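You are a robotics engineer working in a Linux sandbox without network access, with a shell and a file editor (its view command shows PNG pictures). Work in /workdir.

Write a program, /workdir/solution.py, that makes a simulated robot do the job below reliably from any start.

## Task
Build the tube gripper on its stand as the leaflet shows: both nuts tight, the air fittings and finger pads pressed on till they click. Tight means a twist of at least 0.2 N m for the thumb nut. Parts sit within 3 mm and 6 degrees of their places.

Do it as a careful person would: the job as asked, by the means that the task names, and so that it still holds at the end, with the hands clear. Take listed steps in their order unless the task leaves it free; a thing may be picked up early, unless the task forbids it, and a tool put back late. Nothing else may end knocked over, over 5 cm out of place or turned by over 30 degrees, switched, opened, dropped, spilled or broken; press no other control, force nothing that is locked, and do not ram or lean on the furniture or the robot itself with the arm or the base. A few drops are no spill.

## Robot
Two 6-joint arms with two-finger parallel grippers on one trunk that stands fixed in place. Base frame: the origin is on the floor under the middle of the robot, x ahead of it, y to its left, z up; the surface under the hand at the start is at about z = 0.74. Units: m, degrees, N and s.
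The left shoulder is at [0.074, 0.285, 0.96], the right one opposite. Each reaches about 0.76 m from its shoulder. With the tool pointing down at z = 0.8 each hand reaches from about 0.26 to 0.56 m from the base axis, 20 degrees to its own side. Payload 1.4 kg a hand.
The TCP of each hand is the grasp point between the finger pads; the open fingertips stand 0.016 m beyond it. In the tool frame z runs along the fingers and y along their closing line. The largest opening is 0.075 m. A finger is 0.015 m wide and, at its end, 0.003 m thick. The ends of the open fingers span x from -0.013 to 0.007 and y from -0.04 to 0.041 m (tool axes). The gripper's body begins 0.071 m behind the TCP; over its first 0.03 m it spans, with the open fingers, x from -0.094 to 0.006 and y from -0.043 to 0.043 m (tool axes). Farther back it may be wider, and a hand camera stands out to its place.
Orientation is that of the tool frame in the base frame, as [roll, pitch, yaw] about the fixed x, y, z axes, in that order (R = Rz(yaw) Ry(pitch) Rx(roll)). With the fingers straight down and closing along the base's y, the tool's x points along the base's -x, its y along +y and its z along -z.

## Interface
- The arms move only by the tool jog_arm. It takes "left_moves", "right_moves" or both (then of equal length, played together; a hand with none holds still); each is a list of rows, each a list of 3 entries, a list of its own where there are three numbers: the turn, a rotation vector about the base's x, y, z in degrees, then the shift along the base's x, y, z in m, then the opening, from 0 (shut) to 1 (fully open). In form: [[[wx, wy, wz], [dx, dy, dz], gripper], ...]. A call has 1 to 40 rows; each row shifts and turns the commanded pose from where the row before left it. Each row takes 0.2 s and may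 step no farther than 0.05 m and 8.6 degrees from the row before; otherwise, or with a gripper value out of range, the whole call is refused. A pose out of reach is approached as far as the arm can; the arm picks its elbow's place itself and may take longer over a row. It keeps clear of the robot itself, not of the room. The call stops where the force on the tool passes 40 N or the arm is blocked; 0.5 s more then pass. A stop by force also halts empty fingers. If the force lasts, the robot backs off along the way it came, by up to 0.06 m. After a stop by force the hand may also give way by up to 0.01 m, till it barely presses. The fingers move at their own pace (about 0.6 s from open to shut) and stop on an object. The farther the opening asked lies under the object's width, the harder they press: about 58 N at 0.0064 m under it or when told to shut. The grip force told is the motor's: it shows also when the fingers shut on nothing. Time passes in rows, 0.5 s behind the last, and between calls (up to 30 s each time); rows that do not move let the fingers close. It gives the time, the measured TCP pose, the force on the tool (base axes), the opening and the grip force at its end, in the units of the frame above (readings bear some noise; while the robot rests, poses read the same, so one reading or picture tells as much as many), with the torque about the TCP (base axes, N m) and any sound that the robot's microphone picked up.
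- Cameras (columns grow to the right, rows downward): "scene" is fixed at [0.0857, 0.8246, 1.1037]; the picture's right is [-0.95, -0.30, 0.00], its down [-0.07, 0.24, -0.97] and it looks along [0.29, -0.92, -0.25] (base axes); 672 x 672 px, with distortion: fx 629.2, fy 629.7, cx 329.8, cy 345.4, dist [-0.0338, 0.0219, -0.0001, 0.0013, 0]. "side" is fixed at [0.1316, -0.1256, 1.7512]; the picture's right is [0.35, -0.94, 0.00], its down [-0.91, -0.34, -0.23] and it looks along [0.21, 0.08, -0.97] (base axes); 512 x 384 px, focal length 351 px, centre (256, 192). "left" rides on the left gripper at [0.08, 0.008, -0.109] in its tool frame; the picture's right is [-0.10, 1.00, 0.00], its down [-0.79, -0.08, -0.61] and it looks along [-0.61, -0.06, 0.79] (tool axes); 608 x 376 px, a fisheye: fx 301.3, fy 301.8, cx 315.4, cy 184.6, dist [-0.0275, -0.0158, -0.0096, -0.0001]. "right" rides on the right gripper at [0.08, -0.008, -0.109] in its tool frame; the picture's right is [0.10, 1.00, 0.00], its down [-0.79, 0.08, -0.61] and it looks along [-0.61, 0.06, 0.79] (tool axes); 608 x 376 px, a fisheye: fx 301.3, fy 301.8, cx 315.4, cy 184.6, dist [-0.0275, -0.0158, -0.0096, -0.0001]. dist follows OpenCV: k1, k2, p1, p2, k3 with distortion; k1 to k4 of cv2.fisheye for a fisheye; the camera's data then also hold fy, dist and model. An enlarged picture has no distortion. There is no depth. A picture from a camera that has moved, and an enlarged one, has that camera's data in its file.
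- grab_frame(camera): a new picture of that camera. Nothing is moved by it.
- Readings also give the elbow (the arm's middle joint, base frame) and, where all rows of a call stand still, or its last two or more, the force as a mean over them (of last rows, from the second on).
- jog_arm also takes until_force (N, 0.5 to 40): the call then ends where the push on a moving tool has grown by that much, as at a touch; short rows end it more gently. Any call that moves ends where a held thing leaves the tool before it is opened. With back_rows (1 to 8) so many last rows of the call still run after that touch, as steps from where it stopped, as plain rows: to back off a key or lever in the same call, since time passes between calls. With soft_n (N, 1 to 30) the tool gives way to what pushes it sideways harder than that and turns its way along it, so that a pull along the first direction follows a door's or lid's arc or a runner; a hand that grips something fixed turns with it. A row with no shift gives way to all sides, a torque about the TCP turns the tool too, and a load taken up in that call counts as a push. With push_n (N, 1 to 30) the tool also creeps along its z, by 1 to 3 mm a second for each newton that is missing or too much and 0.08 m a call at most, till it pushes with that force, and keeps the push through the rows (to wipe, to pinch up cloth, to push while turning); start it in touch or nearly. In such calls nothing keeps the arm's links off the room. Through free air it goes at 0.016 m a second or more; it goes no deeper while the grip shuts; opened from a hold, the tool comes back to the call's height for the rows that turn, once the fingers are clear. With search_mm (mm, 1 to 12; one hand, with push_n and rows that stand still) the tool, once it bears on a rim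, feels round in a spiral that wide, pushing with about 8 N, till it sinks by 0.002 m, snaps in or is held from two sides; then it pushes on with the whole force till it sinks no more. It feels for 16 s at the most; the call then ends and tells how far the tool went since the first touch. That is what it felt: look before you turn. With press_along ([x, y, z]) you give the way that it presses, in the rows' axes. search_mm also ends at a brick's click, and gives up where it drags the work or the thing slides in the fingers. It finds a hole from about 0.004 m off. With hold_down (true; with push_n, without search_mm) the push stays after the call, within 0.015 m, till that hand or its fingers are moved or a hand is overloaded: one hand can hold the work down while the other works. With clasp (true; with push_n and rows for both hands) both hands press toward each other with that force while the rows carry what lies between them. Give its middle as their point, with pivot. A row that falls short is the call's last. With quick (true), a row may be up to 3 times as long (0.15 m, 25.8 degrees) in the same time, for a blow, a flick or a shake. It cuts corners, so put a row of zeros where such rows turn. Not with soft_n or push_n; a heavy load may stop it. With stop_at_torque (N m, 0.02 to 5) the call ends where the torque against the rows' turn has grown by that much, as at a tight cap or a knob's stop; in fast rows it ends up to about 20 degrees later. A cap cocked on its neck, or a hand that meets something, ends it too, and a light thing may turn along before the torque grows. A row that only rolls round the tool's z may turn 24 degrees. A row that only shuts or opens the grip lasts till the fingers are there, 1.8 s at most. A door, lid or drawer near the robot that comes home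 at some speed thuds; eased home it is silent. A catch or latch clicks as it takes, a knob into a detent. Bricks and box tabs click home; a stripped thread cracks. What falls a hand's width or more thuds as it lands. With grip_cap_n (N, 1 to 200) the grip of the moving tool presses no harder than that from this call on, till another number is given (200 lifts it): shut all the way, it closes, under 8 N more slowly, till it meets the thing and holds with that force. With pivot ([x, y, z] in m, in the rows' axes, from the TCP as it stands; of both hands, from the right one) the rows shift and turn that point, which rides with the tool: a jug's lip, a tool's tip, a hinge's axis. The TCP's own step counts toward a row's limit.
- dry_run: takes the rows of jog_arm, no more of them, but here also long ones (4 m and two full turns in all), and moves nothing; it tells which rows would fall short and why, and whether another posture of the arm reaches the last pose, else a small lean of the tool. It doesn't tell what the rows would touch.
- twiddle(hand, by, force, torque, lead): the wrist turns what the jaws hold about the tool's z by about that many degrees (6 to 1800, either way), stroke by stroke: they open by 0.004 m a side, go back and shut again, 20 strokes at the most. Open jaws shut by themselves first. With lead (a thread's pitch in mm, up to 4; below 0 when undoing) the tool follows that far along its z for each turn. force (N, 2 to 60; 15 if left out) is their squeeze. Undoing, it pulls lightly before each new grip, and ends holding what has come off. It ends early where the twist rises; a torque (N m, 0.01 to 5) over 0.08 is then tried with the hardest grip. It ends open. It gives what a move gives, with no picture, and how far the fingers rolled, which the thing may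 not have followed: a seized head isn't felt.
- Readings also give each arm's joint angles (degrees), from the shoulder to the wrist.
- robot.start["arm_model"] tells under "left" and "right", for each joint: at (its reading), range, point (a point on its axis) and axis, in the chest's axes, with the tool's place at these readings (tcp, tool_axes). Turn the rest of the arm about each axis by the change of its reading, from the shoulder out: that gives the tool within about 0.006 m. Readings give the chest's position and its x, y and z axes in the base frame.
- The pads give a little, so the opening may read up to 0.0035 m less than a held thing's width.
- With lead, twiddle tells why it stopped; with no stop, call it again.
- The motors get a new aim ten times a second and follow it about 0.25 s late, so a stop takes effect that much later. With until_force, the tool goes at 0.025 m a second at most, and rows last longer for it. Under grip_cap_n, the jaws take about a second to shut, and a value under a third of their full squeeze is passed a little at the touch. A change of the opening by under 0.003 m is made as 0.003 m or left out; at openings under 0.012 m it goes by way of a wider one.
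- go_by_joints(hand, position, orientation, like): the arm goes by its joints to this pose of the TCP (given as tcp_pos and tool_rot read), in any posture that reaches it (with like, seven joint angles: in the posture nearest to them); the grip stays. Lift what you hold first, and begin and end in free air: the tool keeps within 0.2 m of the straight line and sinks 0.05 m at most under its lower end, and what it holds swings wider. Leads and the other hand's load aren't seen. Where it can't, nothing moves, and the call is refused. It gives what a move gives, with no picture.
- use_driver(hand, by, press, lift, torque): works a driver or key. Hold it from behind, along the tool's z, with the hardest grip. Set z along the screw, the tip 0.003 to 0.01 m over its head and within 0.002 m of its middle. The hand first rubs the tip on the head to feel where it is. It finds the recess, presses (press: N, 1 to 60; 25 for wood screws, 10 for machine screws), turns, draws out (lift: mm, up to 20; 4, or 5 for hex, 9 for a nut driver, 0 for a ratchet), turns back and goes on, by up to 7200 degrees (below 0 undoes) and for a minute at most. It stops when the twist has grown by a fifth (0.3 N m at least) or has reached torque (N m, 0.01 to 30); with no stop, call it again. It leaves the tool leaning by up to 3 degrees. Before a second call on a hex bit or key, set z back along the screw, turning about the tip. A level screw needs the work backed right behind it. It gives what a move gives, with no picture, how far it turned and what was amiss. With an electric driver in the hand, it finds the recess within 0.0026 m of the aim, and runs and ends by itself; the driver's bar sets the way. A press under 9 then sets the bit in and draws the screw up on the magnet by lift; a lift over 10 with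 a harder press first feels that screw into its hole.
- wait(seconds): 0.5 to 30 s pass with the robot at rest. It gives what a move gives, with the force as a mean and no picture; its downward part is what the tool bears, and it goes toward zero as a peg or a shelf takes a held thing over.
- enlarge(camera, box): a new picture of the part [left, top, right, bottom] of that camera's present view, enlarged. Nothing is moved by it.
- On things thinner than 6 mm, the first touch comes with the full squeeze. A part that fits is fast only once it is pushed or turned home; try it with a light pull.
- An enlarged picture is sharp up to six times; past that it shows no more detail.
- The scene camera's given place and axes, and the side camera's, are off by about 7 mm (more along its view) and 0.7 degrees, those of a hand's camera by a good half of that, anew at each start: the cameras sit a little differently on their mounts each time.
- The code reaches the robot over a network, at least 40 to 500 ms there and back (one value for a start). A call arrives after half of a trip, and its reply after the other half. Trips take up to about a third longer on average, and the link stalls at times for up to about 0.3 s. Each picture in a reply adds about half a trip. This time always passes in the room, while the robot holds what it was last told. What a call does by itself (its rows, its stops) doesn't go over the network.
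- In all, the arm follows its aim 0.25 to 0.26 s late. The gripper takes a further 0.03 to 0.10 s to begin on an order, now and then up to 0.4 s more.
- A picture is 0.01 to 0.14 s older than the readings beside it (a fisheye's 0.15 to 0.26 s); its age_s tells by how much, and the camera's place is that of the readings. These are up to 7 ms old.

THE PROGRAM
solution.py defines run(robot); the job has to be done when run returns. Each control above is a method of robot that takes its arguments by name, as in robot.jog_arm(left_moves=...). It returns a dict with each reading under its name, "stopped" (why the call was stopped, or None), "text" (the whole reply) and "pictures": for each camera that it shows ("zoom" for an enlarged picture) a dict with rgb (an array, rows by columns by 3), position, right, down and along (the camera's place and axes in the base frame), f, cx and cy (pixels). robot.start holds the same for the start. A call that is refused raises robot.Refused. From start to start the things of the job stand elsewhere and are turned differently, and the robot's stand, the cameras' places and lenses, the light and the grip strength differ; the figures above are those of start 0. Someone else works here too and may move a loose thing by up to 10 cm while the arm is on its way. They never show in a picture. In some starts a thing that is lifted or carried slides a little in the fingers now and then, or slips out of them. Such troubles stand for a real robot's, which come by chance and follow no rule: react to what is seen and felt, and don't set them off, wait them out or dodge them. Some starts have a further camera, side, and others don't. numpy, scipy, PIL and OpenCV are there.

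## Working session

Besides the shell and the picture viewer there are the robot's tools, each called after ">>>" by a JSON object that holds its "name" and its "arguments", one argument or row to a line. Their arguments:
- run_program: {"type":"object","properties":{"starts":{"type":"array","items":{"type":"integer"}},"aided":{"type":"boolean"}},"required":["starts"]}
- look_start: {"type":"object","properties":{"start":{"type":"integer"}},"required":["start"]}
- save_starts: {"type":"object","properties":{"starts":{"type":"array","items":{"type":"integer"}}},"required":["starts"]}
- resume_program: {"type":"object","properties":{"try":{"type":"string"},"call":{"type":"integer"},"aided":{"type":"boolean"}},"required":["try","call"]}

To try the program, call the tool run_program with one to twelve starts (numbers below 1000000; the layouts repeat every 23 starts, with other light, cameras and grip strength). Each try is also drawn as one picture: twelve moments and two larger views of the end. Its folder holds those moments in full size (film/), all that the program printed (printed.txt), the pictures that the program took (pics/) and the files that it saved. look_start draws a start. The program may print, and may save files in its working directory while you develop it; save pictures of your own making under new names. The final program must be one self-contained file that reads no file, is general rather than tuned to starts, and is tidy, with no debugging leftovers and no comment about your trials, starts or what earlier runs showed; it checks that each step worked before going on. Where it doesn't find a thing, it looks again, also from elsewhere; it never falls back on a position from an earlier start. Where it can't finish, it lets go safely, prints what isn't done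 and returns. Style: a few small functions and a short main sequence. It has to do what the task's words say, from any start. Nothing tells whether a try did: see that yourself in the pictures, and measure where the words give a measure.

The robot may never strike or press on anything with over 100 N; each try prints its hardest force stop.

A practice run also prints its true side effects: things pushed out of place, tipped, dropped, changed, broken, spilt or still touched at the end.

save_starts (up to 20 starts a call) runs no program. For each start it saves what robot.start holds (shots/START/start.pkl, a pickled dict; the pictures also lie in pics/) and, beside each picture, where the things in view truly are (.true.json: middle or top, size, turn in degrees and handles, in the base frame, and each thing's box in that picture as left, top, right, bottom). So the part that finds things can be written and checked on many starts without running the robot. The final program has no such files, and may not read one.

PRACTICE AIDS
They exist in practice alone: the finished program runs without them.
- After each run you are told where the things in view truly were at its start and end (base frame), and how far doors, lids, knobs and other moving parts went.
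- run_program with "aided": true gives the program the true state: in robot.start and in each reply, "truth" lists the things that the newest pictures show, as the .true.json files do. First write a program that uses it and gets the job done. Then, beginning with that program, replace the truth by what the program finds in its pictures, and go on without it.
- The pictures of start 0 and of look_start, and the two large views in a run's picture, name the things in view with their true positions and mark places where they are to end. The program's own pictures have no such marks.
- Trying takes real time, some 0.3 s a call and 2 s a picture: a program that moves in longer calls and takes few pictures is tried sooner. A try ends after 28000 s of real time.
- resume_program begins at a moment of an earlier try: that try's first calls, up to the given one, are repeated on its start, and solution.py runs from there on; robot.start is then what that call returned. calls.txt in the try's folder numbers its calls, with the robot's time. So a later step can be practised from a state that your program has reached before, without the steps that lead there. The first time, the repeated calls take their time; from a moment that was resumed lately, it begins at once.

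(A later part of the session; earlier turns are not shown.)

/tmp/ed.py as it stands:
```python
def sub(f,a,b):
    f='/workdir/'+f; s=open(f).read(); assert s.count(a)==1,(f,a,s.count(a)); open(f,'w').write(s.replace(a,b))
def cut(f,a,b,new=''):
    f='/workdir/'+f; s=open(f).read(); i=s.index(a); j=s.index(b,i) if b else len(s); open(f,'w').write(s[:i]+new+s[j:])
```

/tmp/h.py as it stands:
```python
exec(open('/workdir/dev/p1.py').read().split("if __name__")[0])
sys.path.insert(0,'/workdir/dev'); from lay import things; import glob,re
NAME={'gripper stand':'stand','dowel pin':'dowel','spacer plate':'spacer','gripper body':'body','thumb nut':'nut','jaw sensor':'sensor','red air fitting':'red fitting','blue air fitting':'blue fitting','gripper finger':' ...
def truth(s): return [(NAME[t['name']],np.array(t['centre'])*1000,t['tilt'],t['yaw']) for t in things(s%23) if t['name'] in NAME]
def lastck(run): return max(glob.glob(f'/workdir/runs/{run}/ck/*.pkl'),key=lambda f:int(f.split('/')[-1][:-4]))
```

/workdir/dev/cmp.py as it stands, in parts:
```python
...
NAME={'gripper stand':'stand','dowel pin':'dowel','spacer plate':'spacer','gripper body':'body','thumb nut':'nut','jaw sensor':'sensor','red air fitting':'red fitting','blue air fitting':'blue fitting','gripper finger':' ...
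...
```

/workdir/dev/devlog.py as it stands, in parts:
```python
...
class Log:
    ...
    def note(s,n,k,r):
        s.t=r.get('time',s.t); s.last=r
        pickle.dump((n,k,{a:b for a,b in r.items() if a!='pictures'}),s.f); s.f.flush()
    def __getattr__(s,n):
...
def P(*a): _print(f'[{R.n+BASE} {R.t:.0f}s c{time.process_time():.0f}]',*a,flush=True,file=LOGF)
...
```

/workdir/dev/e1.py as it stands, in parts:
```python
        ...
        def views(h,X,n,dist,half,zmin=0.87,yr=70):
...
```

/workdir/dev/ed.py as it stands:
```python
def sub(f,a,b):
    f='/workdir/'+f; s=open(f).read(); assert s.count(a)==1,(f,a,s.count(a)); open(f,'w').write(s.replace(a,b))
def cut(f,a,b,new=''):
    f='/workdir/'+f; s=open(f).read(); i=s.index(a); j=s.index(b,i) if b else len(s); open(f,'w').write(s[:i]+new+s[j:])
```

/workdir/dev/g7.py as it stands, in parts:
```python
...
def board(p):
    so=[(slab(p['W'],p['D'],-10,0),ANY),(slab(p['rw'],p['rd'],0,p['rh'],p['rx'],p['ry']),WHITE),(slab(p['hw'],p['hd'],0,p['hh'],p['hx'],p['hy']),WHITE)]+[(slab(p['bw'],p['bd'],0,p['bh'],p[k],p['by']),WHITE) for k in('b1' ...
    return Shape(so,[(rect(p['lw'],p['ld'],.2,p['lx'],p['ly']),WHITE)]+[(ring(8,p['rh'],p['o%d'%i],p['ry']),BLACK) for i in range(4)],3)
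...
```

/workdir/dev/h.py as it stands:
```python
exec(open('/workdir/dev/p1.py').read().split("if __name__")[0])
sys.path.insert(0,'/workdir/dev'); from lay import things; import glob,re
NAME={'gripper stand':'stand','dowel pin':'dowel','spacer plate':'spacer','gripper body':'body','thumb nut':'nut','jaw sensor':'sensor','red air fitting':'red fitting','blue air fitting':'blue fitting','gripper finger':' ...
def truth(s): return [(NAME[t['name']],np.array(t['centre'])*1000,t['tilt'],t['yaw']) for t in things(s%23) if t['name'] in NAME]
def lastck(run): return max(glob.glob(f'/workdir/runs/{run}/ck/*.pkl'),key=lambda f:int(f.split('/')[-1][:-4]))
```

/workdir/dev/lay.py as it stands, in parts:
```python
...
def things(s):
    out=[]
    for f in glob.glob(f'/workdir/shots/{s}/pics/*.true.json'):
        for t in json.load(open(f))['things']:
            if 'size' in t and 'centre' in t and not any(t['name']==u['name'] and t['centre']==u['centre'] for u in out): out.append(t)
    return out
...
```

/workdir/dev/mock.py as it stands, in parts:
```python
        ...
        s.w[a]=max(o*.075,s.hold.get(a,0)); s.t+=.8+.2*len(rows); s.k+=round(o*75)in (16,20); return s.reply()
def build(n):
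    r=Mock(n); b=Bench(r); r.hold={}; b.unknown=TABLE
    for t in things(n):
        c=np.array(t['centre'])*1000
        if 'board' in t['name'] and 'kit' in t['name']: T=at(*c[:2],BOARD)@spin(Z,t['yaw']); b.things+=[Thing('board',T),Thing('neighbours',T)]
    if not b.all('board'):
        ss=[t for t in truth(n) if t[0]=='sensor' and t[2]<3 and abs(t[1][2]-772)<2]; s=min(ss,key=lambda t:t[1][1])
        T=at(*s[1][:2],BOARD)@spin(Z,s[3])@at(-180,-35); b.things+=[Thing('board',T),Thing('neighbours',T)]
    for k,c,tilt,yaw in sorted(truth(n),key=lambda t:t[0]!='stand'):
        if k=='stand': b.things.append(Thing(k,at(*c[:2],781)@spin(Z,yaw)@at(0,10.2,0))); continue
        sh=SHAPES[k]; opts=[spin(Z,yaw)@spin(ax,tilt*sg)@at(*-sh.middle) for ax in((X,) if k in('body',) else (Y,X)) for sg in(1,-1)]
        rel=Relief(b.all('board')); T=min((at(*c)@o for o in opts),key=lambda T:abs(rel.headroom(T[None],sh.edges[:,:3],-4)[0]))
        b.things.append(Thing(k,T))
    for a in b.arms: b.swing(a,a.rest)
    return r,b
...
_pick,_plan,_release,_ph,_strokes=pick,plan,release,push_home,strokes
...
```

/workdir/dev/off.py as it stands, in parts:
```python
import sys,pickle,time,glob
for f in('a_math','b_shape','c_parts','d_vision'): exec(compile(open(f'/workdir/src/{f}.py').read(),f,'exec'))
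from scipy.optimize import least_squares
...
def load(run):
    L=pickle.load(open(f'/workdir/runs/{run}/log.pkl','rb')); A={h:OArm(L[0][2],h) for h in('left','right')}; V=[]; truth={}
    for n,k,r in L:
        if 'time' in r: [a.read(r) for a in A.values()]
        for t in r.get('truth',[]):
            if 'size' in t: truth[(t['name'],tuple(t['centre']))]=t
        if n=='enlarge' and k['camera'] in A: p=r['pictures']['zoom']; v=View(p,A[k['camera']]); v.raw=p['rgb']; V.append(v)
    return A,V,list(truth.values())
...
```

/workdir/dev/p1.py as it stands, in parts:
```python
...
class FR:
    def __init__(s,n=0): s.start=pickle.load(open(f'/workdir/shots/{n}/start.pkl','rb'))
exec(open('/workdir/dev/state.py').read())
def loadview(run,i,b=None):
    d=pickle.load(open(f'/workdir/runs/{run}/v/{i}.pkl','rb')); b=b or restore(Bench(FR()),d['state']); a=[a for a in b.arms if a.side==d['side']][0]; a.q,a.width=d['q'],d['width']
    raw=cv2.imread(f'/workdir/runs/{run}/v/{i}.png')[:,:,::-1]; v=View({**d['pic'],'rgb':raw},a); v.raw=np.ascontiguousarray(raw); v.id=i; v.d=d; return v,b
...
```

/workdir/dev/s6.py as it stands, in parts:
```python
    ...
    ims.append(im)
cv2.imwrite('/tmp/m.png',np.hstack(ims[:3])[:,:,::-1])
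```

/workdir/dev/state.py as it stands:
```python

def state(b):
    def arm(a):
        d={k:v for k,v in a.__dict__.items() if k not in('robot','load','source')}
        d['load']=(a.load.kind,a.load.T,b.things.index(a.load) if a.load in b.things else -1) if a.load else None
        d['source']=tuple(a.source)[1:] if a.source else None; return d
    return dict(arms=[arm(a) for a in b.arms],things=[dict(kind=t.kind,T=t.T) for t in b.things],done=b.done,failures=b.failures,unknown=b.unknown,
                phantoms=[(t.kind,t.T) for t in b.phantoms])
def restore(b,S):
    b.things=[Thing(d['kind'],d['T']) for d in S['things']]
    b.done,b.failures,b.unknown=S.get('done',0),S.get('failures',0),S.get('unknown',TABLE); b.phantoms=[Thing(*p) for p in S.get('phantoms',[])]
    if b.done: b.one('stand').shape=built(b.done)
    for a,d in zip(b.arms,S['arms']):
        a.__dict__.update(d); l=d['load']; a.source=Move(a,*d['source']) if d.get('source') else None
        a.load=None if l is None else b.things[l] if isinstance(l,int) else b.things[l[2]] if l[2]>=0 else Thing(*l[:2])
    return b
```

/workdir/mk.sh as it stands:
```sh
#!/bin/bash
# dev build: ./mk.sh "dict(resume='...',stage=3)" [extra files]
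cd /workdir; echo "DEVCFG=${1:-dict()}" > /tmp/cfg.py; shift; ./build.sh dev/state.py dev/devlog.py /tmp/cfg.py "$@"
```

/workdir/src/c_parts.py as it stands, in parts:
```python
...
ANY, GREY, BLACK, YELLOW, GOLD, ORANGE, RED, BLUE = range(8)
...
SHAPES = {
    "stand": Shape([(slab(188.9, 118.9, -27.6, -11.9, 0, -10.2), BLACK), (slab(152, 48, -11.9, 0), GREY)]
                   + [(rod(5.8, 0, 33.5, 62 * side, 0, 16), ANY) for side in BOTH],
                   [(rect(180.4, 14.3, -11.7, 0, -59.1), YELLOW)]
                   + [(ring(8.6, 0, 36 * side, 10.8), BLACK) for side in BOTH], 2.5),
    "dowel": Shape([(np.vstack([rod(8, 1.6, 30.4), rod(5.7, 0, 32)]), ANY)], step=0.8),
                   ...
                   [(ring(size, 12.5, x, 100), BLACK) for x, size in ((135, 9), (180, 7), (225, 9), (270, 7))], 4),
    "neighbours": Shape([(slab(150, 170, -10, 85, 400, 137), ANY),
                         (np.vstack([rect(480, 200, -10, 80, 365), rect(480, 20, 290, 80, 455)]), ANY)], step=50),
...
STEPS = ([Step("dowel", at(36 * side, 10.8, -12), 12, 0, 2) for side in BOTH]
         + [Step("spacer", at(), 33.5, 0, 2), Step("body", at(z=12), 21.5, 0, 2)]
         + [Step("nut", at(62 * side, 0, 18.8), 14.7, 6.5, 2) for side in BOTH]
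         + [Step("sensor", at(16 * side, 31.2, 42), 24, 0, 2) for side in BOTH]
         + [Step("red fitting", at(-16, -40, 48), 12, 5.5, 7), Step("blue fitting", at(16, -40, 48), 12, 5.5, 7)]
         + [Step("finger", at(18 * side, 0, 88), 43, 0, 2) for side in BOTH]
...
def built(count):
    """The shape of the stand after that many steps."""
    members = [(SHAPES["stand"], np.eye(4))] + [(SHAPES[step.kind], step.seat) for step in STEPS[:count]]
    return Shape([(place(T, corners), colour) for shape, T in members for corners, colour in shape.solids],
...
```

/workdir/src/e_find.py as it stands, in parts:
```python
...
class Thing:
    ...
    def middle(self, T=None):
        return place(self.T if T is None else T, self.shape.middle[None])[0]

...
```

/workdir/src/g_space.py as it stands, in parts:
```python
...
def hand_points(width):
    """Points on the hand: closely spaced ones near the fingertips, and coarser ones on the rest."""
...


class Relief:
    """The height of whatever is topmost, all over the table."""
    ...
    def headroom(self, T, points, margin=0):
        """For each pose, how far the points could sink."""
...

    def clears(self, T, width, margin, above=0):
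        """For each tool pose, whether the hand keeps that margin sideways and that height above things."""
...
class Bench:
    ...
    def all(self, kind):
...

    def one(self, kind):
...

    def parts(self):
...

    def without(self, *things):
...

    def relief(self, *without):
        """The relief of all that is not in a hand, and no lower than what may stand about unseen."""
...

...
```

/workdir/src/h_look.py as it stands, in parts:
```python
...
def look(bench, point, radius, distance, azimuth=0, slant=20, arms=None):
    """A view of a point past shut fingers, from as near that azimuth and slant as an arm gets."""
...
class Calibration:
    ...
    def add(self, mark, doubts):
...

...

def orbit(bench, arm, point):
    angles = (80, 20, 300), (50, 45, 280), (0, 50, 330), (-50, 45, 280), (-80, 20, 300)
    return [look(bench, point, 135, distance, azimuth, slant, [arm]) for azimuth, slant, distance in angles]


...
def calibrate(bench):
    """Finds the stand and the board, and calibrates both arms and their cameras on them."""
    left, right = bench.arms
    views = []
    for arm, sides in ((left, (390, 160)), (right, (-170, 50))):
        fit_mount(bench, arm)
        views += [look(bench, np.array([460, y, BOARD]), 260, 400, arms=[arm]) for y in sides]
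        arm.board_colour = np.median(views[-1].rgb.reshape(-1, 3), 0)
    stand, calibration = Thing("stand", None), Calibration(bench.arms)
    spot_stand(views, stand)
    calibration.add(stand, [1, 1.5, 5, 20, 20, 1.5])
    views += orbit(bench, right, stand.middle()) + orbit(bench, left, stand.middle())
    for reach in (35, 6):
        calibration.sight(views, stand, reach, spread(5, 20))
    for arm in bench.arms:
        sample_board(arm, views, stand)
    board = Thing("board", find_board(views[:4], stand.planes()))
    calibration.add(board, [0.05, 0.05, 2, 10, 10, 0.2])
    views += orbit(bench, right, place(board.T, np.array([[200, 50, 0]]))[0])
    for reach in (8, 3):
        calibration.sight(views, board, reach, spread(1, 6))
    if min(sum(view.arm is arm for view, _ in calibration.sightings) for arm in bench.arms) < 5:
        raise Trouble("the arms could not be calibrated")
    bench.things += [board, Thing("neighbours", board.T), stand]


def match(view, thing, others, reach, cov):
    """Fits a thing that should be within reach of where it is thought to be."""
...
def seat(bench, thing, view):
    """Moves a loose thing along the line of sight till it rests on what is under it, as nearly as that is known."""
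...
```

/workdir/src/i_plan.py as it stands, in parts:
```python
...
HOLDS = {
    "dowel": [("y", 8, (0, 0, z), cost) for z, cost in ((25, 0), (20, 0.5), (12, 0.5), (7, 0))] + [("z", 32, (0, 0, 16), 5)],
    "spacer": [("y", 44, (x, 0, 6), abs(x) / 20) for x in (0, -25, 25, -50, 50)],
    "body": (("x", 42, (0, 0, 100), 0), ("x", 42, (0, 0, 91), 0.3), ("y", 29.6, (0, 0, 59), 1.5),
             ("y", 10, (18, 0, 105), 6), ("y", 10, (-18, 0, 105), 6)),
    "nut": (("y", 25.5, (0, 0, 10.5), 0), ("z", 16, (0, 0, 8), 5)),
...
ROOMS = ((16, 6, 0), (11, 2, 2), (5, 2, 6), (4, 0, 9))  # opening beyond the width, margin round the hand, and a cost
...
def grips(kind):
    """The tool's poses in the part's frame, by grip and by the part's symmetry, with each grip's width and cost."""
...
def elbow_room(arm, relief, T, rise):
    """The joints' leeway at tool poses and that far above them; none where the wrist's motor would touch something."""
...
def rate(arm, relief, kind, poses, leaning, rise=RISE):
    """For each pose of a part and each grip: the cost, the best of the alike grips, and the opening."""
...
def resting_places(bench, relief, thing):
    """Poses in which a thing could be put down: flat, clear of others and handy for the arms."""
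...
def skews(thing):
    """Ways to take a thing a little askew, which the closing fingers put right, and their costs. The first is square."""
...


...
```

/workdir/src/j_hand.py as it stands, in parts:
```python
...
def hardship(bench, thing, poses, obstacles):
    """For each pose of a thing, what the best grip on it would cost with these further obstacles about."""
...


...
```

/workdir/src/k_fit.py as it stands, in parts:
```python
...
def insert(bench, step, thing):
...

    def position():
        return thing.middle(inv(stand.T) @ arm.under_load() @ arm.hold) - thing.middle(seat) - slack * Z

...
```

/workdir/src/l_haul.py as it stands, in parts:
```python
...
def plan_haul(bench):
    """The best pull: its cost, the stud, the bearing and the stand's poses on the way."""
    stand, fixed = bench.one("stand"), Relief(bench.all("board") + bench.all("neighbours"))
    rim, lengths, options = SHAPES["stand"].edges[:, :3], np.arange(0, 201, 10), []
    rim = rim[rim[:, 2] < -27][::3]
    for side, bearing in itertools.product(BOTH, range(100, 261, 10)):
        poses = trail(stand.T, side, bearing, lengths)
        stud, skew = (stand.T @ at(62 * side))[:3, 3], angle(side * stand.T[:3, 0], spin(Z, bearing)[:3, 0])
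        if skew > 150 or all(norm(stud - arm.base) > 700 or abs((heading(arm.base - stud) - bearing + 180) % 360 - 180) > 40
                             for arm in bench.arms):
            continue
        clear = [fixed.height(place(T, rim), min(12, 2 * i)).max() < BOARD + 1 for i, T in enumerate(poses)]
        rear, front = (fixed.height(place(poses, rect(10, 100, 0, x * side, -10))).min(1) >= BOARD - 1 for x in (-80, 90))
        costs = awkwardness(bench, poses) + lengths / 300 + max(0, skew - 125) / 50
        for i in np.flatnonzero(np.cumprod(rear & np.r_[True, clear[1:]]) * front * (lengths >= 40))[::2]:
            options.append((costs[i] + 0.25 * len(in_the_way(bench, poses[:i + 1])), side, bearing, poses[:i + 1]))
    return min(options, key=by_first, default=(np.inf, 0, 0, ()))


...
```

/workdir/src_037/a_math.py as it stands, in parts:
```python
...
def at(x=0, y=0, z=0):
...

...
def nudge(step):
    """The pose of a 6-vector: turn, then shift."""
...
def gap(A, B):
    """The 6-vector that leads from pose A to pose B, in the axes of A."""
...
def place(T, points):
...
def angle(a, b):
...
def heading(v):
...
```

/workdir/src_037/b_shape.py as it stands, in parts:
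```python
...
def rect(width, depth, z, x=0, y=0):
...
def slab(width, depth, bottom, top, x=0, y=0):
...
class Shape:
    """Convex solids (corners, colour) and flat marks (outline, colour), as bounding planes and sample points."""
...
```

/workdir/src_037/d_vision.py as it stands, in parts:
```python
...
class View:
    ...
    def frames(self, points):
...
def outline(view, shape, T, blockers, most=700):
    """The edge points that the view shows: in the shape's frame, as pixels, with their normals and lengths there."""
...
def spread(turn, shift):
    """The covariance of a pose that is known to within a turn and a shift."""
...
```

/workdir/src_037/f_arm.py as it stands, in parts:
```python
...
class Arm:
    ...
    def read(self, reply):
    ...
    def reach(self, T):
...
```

```bash
cat /tmp/bash_jobs.1000/e1ec957fe262/stdout
```

```text
0 765s cpu49 awk0.6 A:red l29/30 awk0.6 .. r15/15 |sen r15/15 |red r30/60 |blu r14/15> l45/45 |fin r30/30 |fin l30/30 |pad r30/60 |pad l0/0> r45/45
1 732s cpu50 awk8.0 HAULl(150,40) HAULl(200,80) awk0.0 .. l15/15 |sen l30/30> l0/0 |red r29/30> l45/45 |blu l15/0>~ l45/45 |fin l15/15 |fin l0/0 |pad l45/45> l15/15 |pad l45/45>~ l45/45
2 620s cpu52 awk0.0 awk0.0 .. l0/0 |sen l0/0 |red r46/45 |blu l15/15> l45/45 |fin l0/0 |fin l0/0 |pad <no grip gets the pad to its place> l15/15> r45/45> l15/15 |pad <survey> FAIL the pad could not be fitted
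3 753s cpu50 awk5.6 HAULl(130,140) awk0.0 .. l30/30 |sen l30/30 |red r5/15> l45/45 |blu l31/60 |fin l30/30 |fin l30/30 |pad l0/0> l45/45 |pad r15/15>~ r30/60
4 842s cpu71 awk20.9 A:fin r0/0 A:pad l0/0 HAULl(150,190) awk0.0 .. r15/15> l15/15 |sen r0/0> l15/15 |red r31/60 |blu r31/60 |fin r15/15>~ l45/45 |fin l15/15 |pad l0/0 |pad l0/0> r30/60
5 758s cpu55 awk6.1 A:red l1/0 A:pad l0/0 HAULl(170,120) awk0.1 .. l30/30> l15/15 |sen l30/30 |red l0/0> l45/45 |blu r46/45>~ l45/45 |fin l30/30 |fin l15/15 |pad l45/45 |pad l0/0> l45/45
6 842s cpu75 awk17.9 A:bod l15/15 A:dow l0/0 A:nut l0/0 HAULl(130,190) awk0.0 .. l15/15 |sen r15/15> l15/15 |red r14/15> l45/45 |blu r14/15> l45/45 |fin l45/45 |fin r15/15> l45/45 |pad l0/0> l45/45 |pad r15/15>~ l45/45
7 781s cpu38 awk0.0 awk0.0 .. r30/30 |sen r30/30 |red l60/30>~ l45/45 |blu r46/45 |fin l15/15 |fin l0/0 |pad r0/0> r45/45 |pad l45/45> r45/45
8 725s cpu35 awk1.5 awk1.5 .. r15/15> l30/30 |sen r15/15> l15/15 |red r31/60 |blu r31/60 |fin l15/15 |fin l30/30 |pad l30/60 |pad l15/15
9 776s cpu66 awk4.1 A:dow l15/15 HAULl(200,100) awk0.0 .. l30/30 |sen l30/30 |red l31/60 |blu r16/15> l45/45 |fin l15/15 |fin l30/30>~ l45/45 |pad l0/0> l30/60 |pad l30/60
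10 711s cpu59 awk0.0 A:pad l30/30 awk0.0 .. l15/15 |sen l15/15 |red r28/30> l45/45 |blu l22/75 |fin l15/15 |fin l15/15 |pad l45/45 |pad l60/30>~ l30/60
11 747s cpu64 awk2.5 A:red l22/15 awk2.5 .. l30/30> l30/30 |sen r30/30> r60/60 |red l45/45 |blu r15/0>~ l45/45 |fin l15/15 |fin l30/30 |pad r45/45> l30/30 |pad r45/45> l30/60
12 684s cpu48 awk0.0 awk0.0 .. l15/15 |sen l15/15 |red r14/15> l45/45 |blu r31/60 |fin l15/15 |fin l15/15 |pad l15/15> l30/60 |pad r30/30> r30/60
13 886s cpu61 awk7.9 A:spa l0/0 A:pad l15/15 A:pad r0/0 HAULl(150,140) awk0.1 .. r15/15> l15/15 |sen r0/0> l15/15 |red l30/0>~ l45/45 |blu r16/15>~ l45/45 |fin r30/30 |fin r30/30 |pad l45/45 |pad l45/45
14 823s cpu64 awk1.7 A:pad l30/30 awk1.7 .. r15/15> l15/15 |sen r0/0> l15/15 |red r19/0> l45/45 |blu r29/30> l45/45 |fin l30/30 |fin r30/30 |pad l0/0> l45/45 |pad r30/60
15 814s cpu72 awk26.1 A:bod l45/6>~ l6/6 A:fin l0/0 A:pad l0/0 A:nut l0/0 A:blu l1/0 HAULl(160,200) awk1.1 .. r60/60 |sen r45/45 |red r14/15> l45/45 |blu l30/60 |fin l15/15 |fin l15/15 |pad l0/0> l45/45 |pad l45/45> l15/15
16 746s cpu43 awk0.0 awk0.0 .. l15/15 |sen l15/15 |red r14/15> l45/45 |blu l1/0> l45/45 |fin l15/15 |fin r45/45 |pad l45/45 |pad r15/15> r30/60
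17 744s cpu53 awk0.0 A:pad l30/30 awk0.0 .. l15/15 |sen l15/15 |red r29/30> l45/45 |blu l31/60 |fin l15/15 |fin l15/15 |pad l45/45 |pad l0/0> r30/60
18 755s cpu57 awk25.4 A:red l31/30 HAULl(130,190) awk1.2 .. l30/30 |sen l45/45 |red r45/45 |blu l31/60 |fin r30/30 |fin l15/15 |pad r15/15> l45/45> l15/15 |pad l45/45> l15/15
19 835s cpu60 awk6.2 A:spa l0/0 A:pad l0/0 A:nut r0/0 HAULl(160,120) awk0.1 .. r30/30> l15/15 |sen r30/30> l15/15 |red r1/0> l45/45 |blu l46/45 |fin l30/30 |fin l45/45 |pad l0/0> l45/45 |pad r15/15> l45/45
/tmp/mk1.txt:1
/tmp/mk2.txt:0
      1 /tmp/mk1.txt:<no grip gets the pad to its place>
      1 /tmp/mk1.txt:<survey>
```

```bash
cd /workdir; cat > /tmp/t3.py <<'E'
import sys; sys.argv=['x']
exec(open('/workdir/dev/mock.py').read().split("if __name__=='__main__':\n  for n in map")[0])
print=builtins.print
r,b=build(2)
for t in b.parts():
    print(t.kind,t.middle().round(),angle(t.T[:3,2],Z).round(),'%.1f'%hardship(b,t,t.T[None],[])[0],place(inv(b.one('board').T),t.middle()[None])[0].round())
print(b.one('stand').T[:3,3])
for t in b.all('pad'):
    rel=b.relief(t); print(rel.headroom(t.T[None],t.shape.edges[:,:3],0),rel.headroom(t.T[None],t.shape.edges[:,:3],-4))
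E
python /tmp/t3.py
```

```text
spacer [280. 485. 761.] 10.0 0.8 [-269. -102.   11.]
body [510. 472. 810.] 0.0 0.2 [-252.  127.   60.]
dowel [378. 153. 766.] 0.0 2.0 [ 65. -10.  16.]
sensor [425.  84. 772.] 0.0 3.0 [135.  36.  22.]
finger [407. 391. 767.] 0.0 0.0 [-173.   23.   17.]
dowel [329. -26. 766.] 0.0 2.0 [243. -62.  16.]
sensor [426.  39. 772.] 0.0 3.0 [180.  36.  22.]
finger [293. 122. 767.] 0.0 0.0 [ 94. -96.  17.]
nut [508. 242. 758.] 0.0 0.0 [-22. 121.   8.]
red fitting [285.  -9. 757.] 91.0 0.5 [ 225. -106.    7.]
pad [500. -92. 750.] 180.0 inf [312. 108.   0.]
nut [503. 124. 758.] 0.0 0.0 [ 96. 114.   8.]
blue fitting [556. 256. 751.] 101.0 1.8 [-35. 170.   1.]
pad [525.  76. 758.] 90.0 1.2 [144. 136.   8.]
[345.47 272.19 781.  ]
[0.1] [0.1]
[0.] [0.]
```

```bash
cd /workdir; cat > /tmp/t3.py <<'E'
import sys; sys.argv=['x']
exec(open('/workdir/dev/mock.py').read().split("if __name__=='__main__':\n  for n in map")[0])
print=builtins.print
r,b=build(2)
t=b.all('pad')[0]; print(t.T.round(2)); rel=b.relief(t); G,w,c=grips('pad'); print(G.shape)
for arm in b.arms:
    T=(t.T@G).reshape(-1,4,4); W=np.repeat(w,G.shape[1]); ok=(T[:,2,2]<-.2)&(abs(T[:,2,1])<.7); T,W=T[ok],W[ok]
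    room=elbow_room(arm,rel,T,45); T,W=T[room>3],W[room>3]; print(arm.side,len(T))
    for ww in (16,20):
        S=T[W==ww]
        if len(S): print(ww,len(S),[(rel.clears(S,ww+m,g)).sum() for m,g,_ in ROOMS],[rel.clears(S,ww-k,0).sum() for k in (1,3)],angle(S[:,:3,2],-Z).round()[:12])
E
python /tmp/t3.py
```

```text
[[ -0.02   1.    -0.   500.  ]
 [  1.     0.02   0.   -92.  ]
 [  0.     0.    -1.   759.9 ]
 [  0.     0.     0.     1.  ]]
(576, 2, 4, 4)
left 52
16 28 [np.int64(0), np.int64(0), np.int64(0), np.int64(0)] [np.int64(0), np.int64(0)] [45. 60. 75. 30. 45. 60. 75. 45. 60. 75. 30. 45.]
20 24 [np.int64(0), np.int64(0), np.int64(0), np.int64(0)] [np.int64(0), np.int64(0)] [45. 60. 75. 45. 60. 75. 45. 60. 75. 45. 60. 75.]
right 106
16 42 [np.int64(0), np.int64(0), np.int64(0), np.int64(0)] [np.int64(0), np.int64(0)] [15. 30. 45. 60. 75. 15. 30. 45. 60. 75. 15. 30.]
20 64 [np.int64(0), np.int64(0), np.int64(0), np.int64(0)] [np.int64(0), np.int64(0)] [ 0.  0. 15. 30. 45. 60. 30. 15.  0.  0. 15. 30.]
```

```bash
cd /workdir; cat > /tmp/t4.py <<'E'
import sys; sys.argv=['x']
exec(open('/workdir/dev/mock.py').read().split("if __name__=='__main__':\n  for n in map")[0])
print=builtins.print
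print(sorted({t['name'] for n in range(20) for t in things(n)}))
for n in range(20):
    r,b=build(n); B=b.one('board').T
    o=[(t['name'][:10],place(inv(B),1000*np.array([t['centre']]))[0].round().tolist(),(1000*np.array(t['size'])).round().tolist(),round(t['yaw']-heading(B[:3,0]))) for t in things(n) if t['name'] not in NAME and 'board' not in t['name'] and 'leaf' not in t['name']]
    near=[(t.kind,place(inv(B),t.middle()[None])[0].round()[:2].tolist()) for t in b.parts() if place(inv(B),t.middle()[None])[0][0]>270]
    print(n,o,near)
E
python /tmp/t4.py | cut -c1-330; grep -n "stopped\|Trying" runs/037_start25/log.txt | cut -c1-200
```

```text
['beige kit board', 'blue air fitting', 'dowel pin', 'finger pad', 'gripper body', 'gripper finger', 'gripper stand', 'jaw sensor', 'red air fitting', 'sample label', 'spacer plate', 'thumb nut']
0 [] []
1 [] [('red fitting', [317.0, -18.0])]
2 [] [('pad', [312.0, 108.0])]
3 [] [('blue fitting', [287.0, -1.0])]
4 [('sample lab', [417.0, 76.0, 65.0], [95.0, 95.0, 0.0], 0)] [('finger', [327.0, 54.0])]
5 [] [('nut', [273.0, -71.0]), ('blue fitting', [312.0, 18.0])]
6 [] [('finger', [329.0, -63.0])]
7 [] [('dowel', [305.0, -61.0])]
8 [] [('nut', [310.0, 35.0])]
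9 [] [('nut', [287.0, 33.0]), ('red fitting', [274.0, -127.0])]
10 [] [('dowel', [316.0, -48.0])]
11 [] [('dowel', [294.0, -108.0]), ('pad', [322.0, -82.0])]
12 [] [('nut', [273.0, 45.0]), ('blue fitting', [293.0, -39.0])]
13 [('sample lab', [406.0, 116.0, 65.0], [95.0, 95.0, 0.0], 0)] [('finger', [282.0, -8.0]), ('blue fitting', [299.0, 174.0])]
14 [] []
15 [] [('red fitting', [288.0, 2.0])]
16 [] [('dowel', [280.0, 74.0]), ('nut', [272.0, -118.0]), ('nut', [289.0, -4.0])]
17 [] [('finger', [291.0, -52.0])]
18 [] [('finger', [351.0, -59.0]), ('pad', [277.0, 130.0])]
19 [] []
107:[460 976s c133] !! Trying again: the nut is not where it was
263:[851 1585s c179]    > stopped in row 1 (right hand): the force on the tool passed its limit at 44 N (the readings are from after the stop); the commanded pose is now the measured one
265:[851 1585s c179] !! Trying again: the right arm stopped: stopped in row 1 (right hand): the force on the tool passed its limit at 44 N (the readings are from after the stop); the commanded pose is
275:[868 1610s c182] !! Trying again: a pose is beyond the right arm's reach
315:[1006 1788s c196] !! Trying again: the pad does not go in
338:[1071 1889s c204]    > stopped in row 1 (right hand): the force on the tool passed its limit at 42 N (the readings are from after the stop); the commanded pose is now the measured one
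340:[1071 1889s c204] !! Trying again: the right arm stopped: stopped in row 1 (right hand): the force on the tool passed its limit at 42 N (the readings are from after the stop); the commanded pose i
375:[1189 2030s c210] !! Trying again: the pad does not go in
390:[1225 2091s c214]    > stopped in row 1 (right hand): the force on the tool passed its limit at 40 N (the readings are from after the stop); the commanded pose is now the measured one
392:[1225 2091s c214] !! Trying again: the right arm stopped: stopped in row 1 (right hand): the force on the tool passed its limit at 40 N (the readings are from after the stop); the commanded pose i
```

```bash
cd /workdir; cat > /tmp/t5.py <<'E'
import sys; sys.argv=['x']
exec(open('/workdir/dev/mock.py').read().split("if __name__=='__main__':\n  for n in map")[0])
print=builtins.print
ims=[]
for n in range(20):
    st=pickle.load(open(f'/workdir/shots/{n}/start.pkl','rb')); P=st['pictures']
    if 'side' not in P: continue
    r,b=build(n); B=b.one('board').T; p=P['side']
    xs,ys=np.meshgrid(np.arange(250,550,1.5),np.arange(280,-80,-1.5))
    pts=place(B,np.c_[xs.ravel(),ys.ravel(),np.full(xs.size,65)])/1000-p['position']
    c=pts@np.c_[p['right'],p['down'],p['along']]; u=(p['cx']+p['f']*c[:,0]/c[:,2]).reshape(xs.shape); v=(p['cy']+p['f']*c[:,1]/c[:,2]).reshape(xs.shape)
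    im=cv2.remap(p['rgb'],np.float32(u),np.float32(v),1)[:,:,::-1].copy()
    px=lambda x,y:(int((x-250)/1.5),int((280-y)/1.5))
    cv2.rectangle(im,px(325,222),px(475,52),(0,255,0),1); cv2.putText(im,str(n),(2,14),0,.5,(0,255,255)); ims.append(im)
print(len(ims))
while len(ims)%6: ims.append(0*ims[0])
cv2.imwrite('/tmp/m.png',np.vstack([np.hstack(ims[i:i+6]) for i in range(0,len(ims),6)]))
E
rm -f /tmp/m.png; python /tmp/t5.py
```

```text
20
```

View /tmp/m.png

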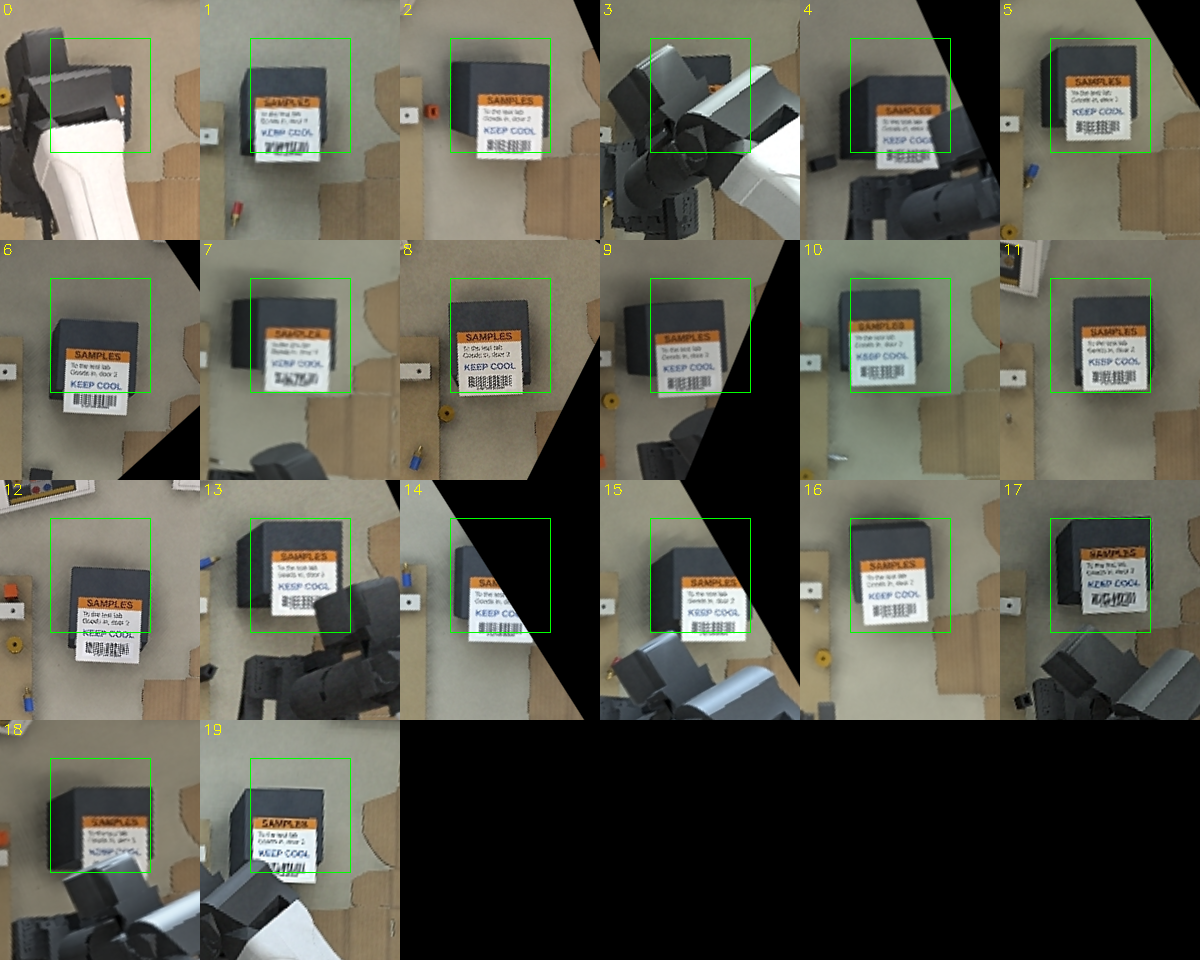

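```bash
cd /workdir; cat > /tmp/t6.py <<'E'
exec(open('/workdir/dev/h.py').read())
SHAPES['parcel']=Shape([(slab(120,120,-10,65),ANY),(slab(95,95,65,66,0,-31),ANY)],step=3)
ims=[];res={}
runs={}
for d in sorted(glob.glob('/workdir/runs/03[4-7]_start*')): runs[int(d.split('start')[1])%23]=d.split('/')[-1]
for s,run in sorted(runs.items()):
    try: b=loadview(run,30)[1]
    except Exception as e: print(run,e); continue
    if not b.all('board'): continue
    B=b.one('board').T; t=Thing('parcel',B@at(400,125)); F=[]
    for i in range(2,9):
        v,_=loadview(run,i,b)
        if v.frames(t.middle()[None])[0] and pickle.load(open(f'runs/{run}/v/{i}.pkl','rb'))['radius']>200:
            F.append((match(v,t,[],35,spread([.3,.3,3],[20,20,1])),v))
    if not F: print(run,'none'); continue
    f,v=max(F,key=lambda p:p[0].merit); res[s]=gap(B,f.T); print(run,len(F),'sup %.2f merit %.0f'%(f.support,f.merit),gap(B,f.T).round(1))
    im=np.uint8(v.rgb.clip(0,255))[:,:,::-1].copy(); px=outline(v,t.shape,f.T,[])[1]
    for x,y in px.round().astype(int): cv2.circle(im,(x,y),1,(0,255,0),-1)
    c=px.mean(0); ims.append(cv2.resize(cv2.getRectSubPix(im,(330,330),(float(c[0]),float(c[1]))),(200,200),interpolation=cv2.INTER_AREA))
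while len(ims)%6: ims.append(0*ims[0])
cv2.imwrite('/tmp/m.png',np.vstack([np.hstack(ims[i:i+6]) for i in range(0,len(ims),6)])); pickle.dump(res,open('/workdir/dev/parcel.pkl','wb'))
E
rm -f /tmp/m.png; python /tmp/t6.py
```

```text
037_start23 1 sup 0.67 merit 397 [  0.4  -0.3  -0.8 387.4 120.9   1. ]
037_start1 2 sup 0.74 merit 457 [  0.2   0.   -0.2 386.6 117.3   0.3]
037_start25 2 sup 0.69 merit 439 [  0.3   0.   -1.4 406.6 116.9   0.5]
036_start3 1 sup 0.67 merit 615 [  0.4  -0.1   2.5 391.7 131.7   0.7]
037_start4 1 sup 0.61 merit 323 [  0.4  -0.2  -0.3 418.1 106.    0.5]
037_start5 1 sup 0.69 merit 266 [  0.3   0.    1.2 390.5 143.1   0.5]
037_start6 2 sup 0.63 merit 560 [  0.4   0.1  -2.  404.9 103.7   0.8]
036_start7 1 sup 0.67 merit 562 [  0.3  -0.3  -0.8 397.5 129.9   0.9]
036_start8 1 sup 0.67 merit 608 [  0.4  -0.2   1.7 386.3 125.9   0.7]
036_start9 1 sup 0.60 merit 431 [  0.4  -0.    3.  381.6 121.8   0.6]
036_start10 2 sup 0.55 merit 371 [  0.2  -0.1   2.5 377.7 137.6   0.1]
037_start11 2 sup 0.67 merit 604 [  0.3  -0.1   0.9 424.  137.6   0.6]
037_start35 1 sup 0.59 merit 429 [  0.5   0.   -2.8 419.7  86.2   0.3]
036_start13 1 sup 0.71 merit 460 [  0.3  -0.2   0.4 406.3 146.2   0.7]
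037_start37 1 sup 0.62 merit 559 [  0.3  -0.2  -1.  404.2 121.1   0.8]
037_start15 1 sup 0.60 merit 519 [  0.3  -0.2  -0.3 414.5 108.1   0.6]
036_start16 1 sup 0.64 merit 533 [  0.4   0.    2.8 395.  137.7   1.5]
037_start17 2 sup 0.69 merit 430 [  0.4   0.    2.1 412.1 152.3   1.4]
036_start18 1 sup 0.63 merit 301 [  0.4  -0.2  -0.2 422.4 130.5   0.6]
037_start19 1 sup 0.70 merit 563 [  0.3   0.   -0.5 393.5 108.1   0.4]
```

View /tmp/m.png

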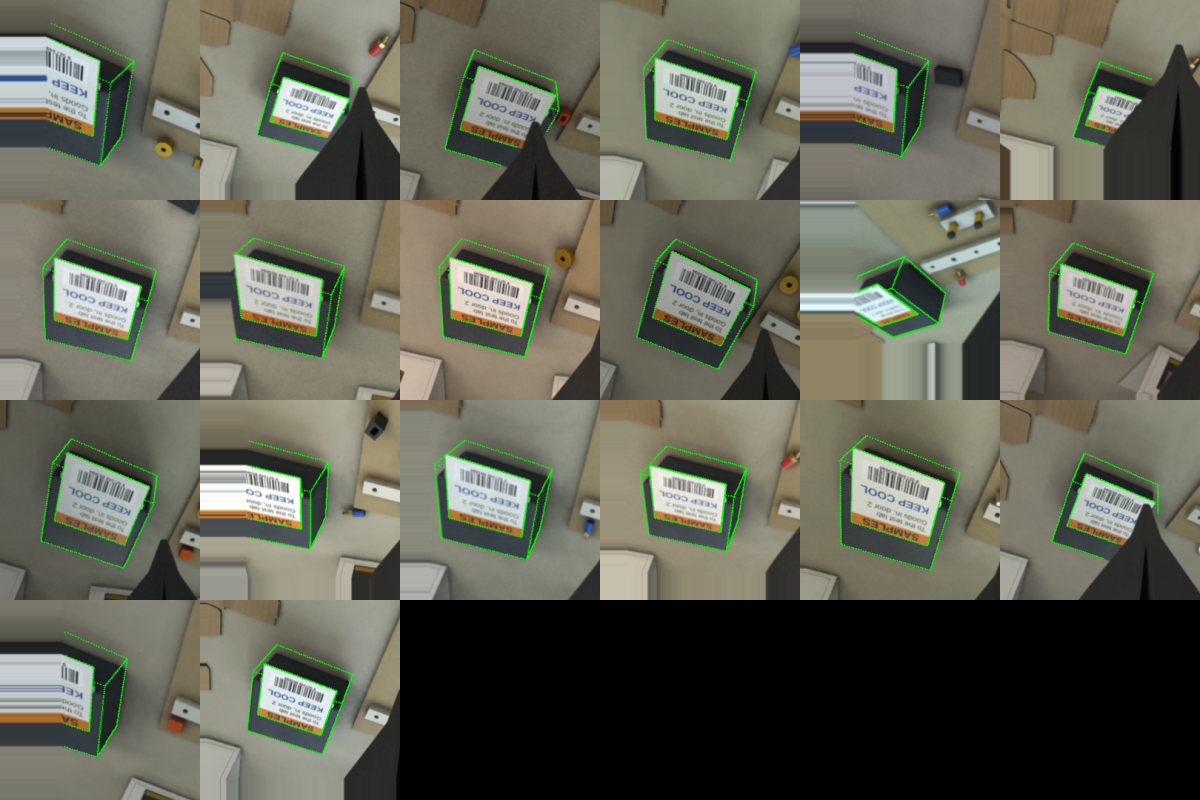

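```bash
cd /workdir; cat >> dev/ed.py <<'E'
_sub,_cut=sub,cut
fx=lambda f:f.replace('/workdir/','') if '/' in f else f'src/{f}.py'
sub=lambda f,*a:_sub(fx(f),*a); cut=lambda f,*a:_cut(fx(f),*a)
E
python - <<'E'
exec(open('/workdir/dev/ed.py').read())
cut('c_parts','    "neighbours"','    "robot"','''    "parcel": Shape([(slab(120, 112, -10, 65, 0, 4), ANY), (slab(95, 95, 65, 66, 0, -31), ANY)], step=3),
    "leaflet": Shape([(np.vstack([rect(480, 200, -10, 80, 365), rect(480, 20, 290, 80, 455)]), ANY)], step=50),
''')
sub('h_look','''    bench.things += [board, Thing("neighbours", board.T), stand]
''','''    bench.things += [board, Thing("leaflet", board.T), stand]
    spot_parcel(bench, views[2:4])
''')
sub('h_look','''def orbit(''','''def spot_parcel(bench, views):
    """Adds the parcel beside the board, if there is one, to the things that the hands keep clear of."""
    parcel = Thing("parcel", bench.one("board").T @ at(400, 125))
    for view in itertools.chain(views, (look(bench, parcel.middle(), 150, 350, azimuth) for azimuth in (0, 60))):
        fit = match(view, parcel, (), 35, spread([0.3, 0.3, 3], [20, 20, 1]))
        if fit.support > 0.5 and fit.merit > 150:
            return bench.things.append(Thing("parcel", fit.T))


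def orbit(''')
sub('l_haul','''Relief(bench.all("board") + bench.all("neighbours"))''','''Relief(bench.without(bench.one("stand"), *bench.parts()))''')
s=open('dev/mock.py').read().replace("Thing('neighbours',T)","Thing('leaflet',T),Thing('parcel',T@nudge(PAR[n]))").replace("def build(n):","PAR=pickle.load(open('/workdir/dev/parcel.pkl','rb'))\ndef build(n):"); open('dev/mock.py','w').write(s)
sub('dev/state.py',"for d in S['things']]","for d in S['things'] if d['kind']!='neighbours']")
E
grep -n '"robot"' src/*.py; ./mk.sh; (python dev/mock.py 2 4 13 18 > /tmp/mk1.txt 2>&1 & python dev/mock.py 8 12 15 5 > /tmp/mk2.txt 2>&1; wait); cat /tmp/mk1.txt /tmp/mk2.txt | sed 's/|dow.*|sen\(.*\)|sen/..\1|sen/' | cut -c1-330
```

```text
src/c_parts.py:78:    "robot": Shape([(slab(250, 980, 800, 900, 40), ANY)]
src/g_space.py:79:        self.things, self.done, self.failures = [Thing("robot", np.eye(4))], 0, 0
2 539s cpu47 awk0.0 awk0.0 .. l0/0 |sen l0/0 |red r46/45 |blu l15/15> l45/45 |fin l0/0 |fin l0/0 |pad <no grip gets the pad to its place> <survey> FAIL the pad could not be fitted
4 818s cpu58 awk20.9 A:fin r0/0 A:pad l0/0 HAULl(150,190) awk0.0 .. r15/15> l15/15 |sen r0/0> l15/15 |red r31/60 |blu r31/60 |fin r30/60 |fin l15/15 |pad l0/0 |pad l0/0> r30/60
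13 865s cpu54 awk7.9 A:spa l0/0 A:pad l15/15 A:pad r0/0 HAULl(150,140) awk0.1 .. r15/15> l15/15 |sen r60/60 |red l30/0>~ l45/45 |blu r22/15>~ l45/45 |fin r30/30 |fin r30/30 |pad l45/45 |pad l45/45
18 755s cpu44 awk25.4 A:red l31/30 HAULl(130,190) awk1.2 .. l30/30 |sen l45/45 |red r45/45 |blu l31/60 |fin r30/30 |fin l15/15 |pad r15/15> l45/45> l15/15 |pad l45/45> l15/15
8 725s cpu42 awk1.5 awk1.5 .. r15/15> l30/30 |sen r15/15> l15/15 |red r31/60 |blu r31/60 |fin l15/15 |fin l30/30 |pad l30/60 |pad l15/15
12 702s cpu46 awk0.0 awk0.0 .. l15/15 |sen l15/15 |red r14/15> l45/45 |blu r1/0> l45/45 |fin l15/15 |fin l15/15 |pad l15/15> l30/60 |pad r30/30> r30/60
15 814s cpu68 awk26.1 A:bod l45/6>~ l6/6 A:fin l0/0 A:pad l0/0 A:nut l0/0 A:blu l1/0 HAULl(160,200) awk1.1 .. r60/60 |sen r45/45 |red r14/15> l45/45 |blu l30/60 |fin l15/15 |fin l15/15 |pad l0/0> l45/45 |pad l45/45> l15/15
5 757s cpu45 awk6.1 A:red l1/0 A:pad l0/0 HAULl(170,120) awk0.1 .. l30/30> l15/15 |sen l30/30 |red l0/0> l45/45 |blu r32/30>~ l45/45 |fin l30/30 |fin l15/15 |pad l45/45 |pad l0/0> l45/45
```

```bash
cd /workdir; cat >> /tmp/t3.py <<'E'
arm=b.arms[1]; T=(t.T@G).reshape(-1,4,4); W=np.repeat(w,G.shape[1]); ok=(T[:,2,2]<-.85)&(abs(T[:,2,1])<.7)&(W==20); T=T[ok]; room=elbow_room(arm,rel,T,45)
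tips,rest=hand_points(25); seen=set()
for S,r_ in zip(T,room):
    k=tuple(S[:3,2].round(2))+tuple(S[:3,0].round(2))
    if k not in seen: seen.add(k); print('z',S[:3,2].round(2),'x',S[:3,0].round(2),'room %.0f'%r_,arm.reach(S).round(),rel.headroom(S[None],tips,0).round(1),rel.headroom(S[None],rest,4).round(1))
print([hardship(b,t,(t.T@s)[None],[])[0].round(1) for s in skews(t)[0]])
E
python /tmp/t3.py | sed 's/np.[a-z]*64//g' | cut -c1-400
```

```text
[[ -0.02   1.    -0.   500.  ]
 [  1.     0.02   0.   -92.  ]
 [  0.     0.    -1.   759.9 ]
 [  0.     0.     0.     1.  ]]
(576, 2, 4, 4)
left 52
16 28 [(0), (0), (0), (0)] [(0), (0)] [45. 60. 75. 30. 45. 60. 75. 45. 60. 75. 30. 45.]
20 24 [(0), (0), (0), (0)] [(0), (0)] [45. 60. 75. 45. 60. 75. 45. 60. 75. 45. 60. 75.]
right 110
16 42 [(0), (0), (0), (0)] [(0), (0)] [15. 30. 45. 60. 75. 15. 30. 45. 60. 75. 15. 30.]
20 68 [(0), (3), (3), (6)] [(6), (6)] [ 0.  0. 15. 30. 45. 60. 75. 30. 15.  0.  0. 15.]
z [-0.  0. -1.] x [-0.02  1.    0.  ] room 9 [ 20.  57.  72.  51.  -0. 109.] [-41.7] [-29.7]
z [-0.  0. -1.] x [ 0.02 -1.   -0.  ] room 13 [ 30.  67.  52.  61.  -0. -61.] [-2.4] [24.4]
z [ 0.   -0.26 -0.97] x [-0.02  0.97 -0.26] room 3 [ 26.  63.  58.  65.  14. 115.] [-19.] [-18.9]
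z [-0.    0.26 -0.97] x [ 0.02 -0.97 -0.26] room 21 [ 25.  58.  68.  48. -14. -65.] [-0.4] [12.5]
z [ 0.01 -0.5  -0.87] x [-0.02  0.87 -0.5 ] room -5 [ 30.  78.  32.  87.  26. 123.] [-1.] [8.]
z [-0.01  0.5  -0.87] x [ 0.02 -0.87 -0.5 ] room 26 [ 20.  54.  78.  37. -28. -69.] [-1.] [-25.3]
z [-0.01  0.5  -0.87] x [-0.02  0.87  0.5 ] room 17 [ 11.  57.  84.  34. -30. 101.] [-64.6] [-58.5]
z [ 0.01 -0.5  -0.87] x [ 0.02 -0.87  0.5 ] room -99 [ 37.  nan  nan  nan  24. -50.] [-13.9] [-4.3]
z [-0.    0.26 -0.97] x [-0.02  0.97  0.26] room 13 [ 15.  55.  80.  41. -15. 105.] [-54.] [-43.2]
z [ 0.   -0.26 -0.97] x [ 0.02 -0.97  0.26] room -99 [ 34.  nan  nan  nan  13. -56.] [-6.4] [10.9]
[(2.7), (2.5), (9.1), (5.1), (4.0), (3.1), (inf), (12.7), (10.5), (7.5), (3.6), (1.6), (7.2), (3.8), (3.6), (3.6), (inf), (11.4), (7.6), (3.6), (3.6), (3.6), (inf), (11.3), (6.2), (5.1), (inf), (inf), (12.4), (9.4)]
```

```bash
cd /workdir; cat > /tmp/t3.py <<'E'
import sys; sys.argv=['x']
exec(open('/workdir/dev/mock.py').read().split("if __name__=='__main__':\n  for n in map")[0])
print=builtins.print
r,b=build(2); b.things=[t for t in b.things if t.kind=='pad' or t.kind not in HOLDS]; b.done=12; b.one('stand').shape=built(12)
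step=STEPS[12]; goal=b.one('stand').T@step.seat@at(z=-4)
for t in b.all('pad'):
    rel=b.relief(t)
    both=lambda P,*d:np.hstack([rate(a,rel,'pad',P,*d)[0] for a in b.arms])
    here=both(t.T[None],50); there=both(goal[None],27,33); st=resting_places(b,rel,t); bt=both(st,50)
    print(t.middle().round(),'here',np.isfinite(here).sum(),'there',np.isfinite(there).sum(),'stages',len(st),(np.isfinite(bt).sum(1)>0).sum())
    F=np.isfinite(bt); front=np.isfinite(here[0])
    for k in range(4):
        s=(F&front).any(1); print(' hop',k,'stages',s.sum(),collections.Counter(angle(st[s][:,:3,2],Z).round()),'goal',(front&np.isfinite(there[0])).sum()); front=front|F[s].any(0)
    try: m=_plan(b,t,[goal],33,27); print('ok')
    except Trouble as e: print(e)
E
python /tmp/t3.py | sed 's/np.[a-z]*64//g' | cut -c1-400
```

```text
[500. -92. 750.] here 6 there 83 stages 144 144
 hop 0 stages 12 Counter({(180.0): 12}) goal 0
 hop 1 stages 24 Counter({(180.0): 24}) goal 0
 hop 2 stages 24 Counter({(180.0): 24}) goal 0
 hop 3 stages 24 Counter({(180.0): 24}) goal 0
no grip gets the pad to its place
[525.  76. 758.] here 56 there 83 stages 144 144
 hop 0 stages 46 Counter({(90.0): 46}) goal 0
 hop 1 stages 48 Counter({(90.0): 48}) goal 0
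 hop 2 stages 48 Counter({(90.0): 48}) goal 0
 hop 3 stages 48 Counter({(90.0): 48}) goal 0
no grip gets the pad to its place
```

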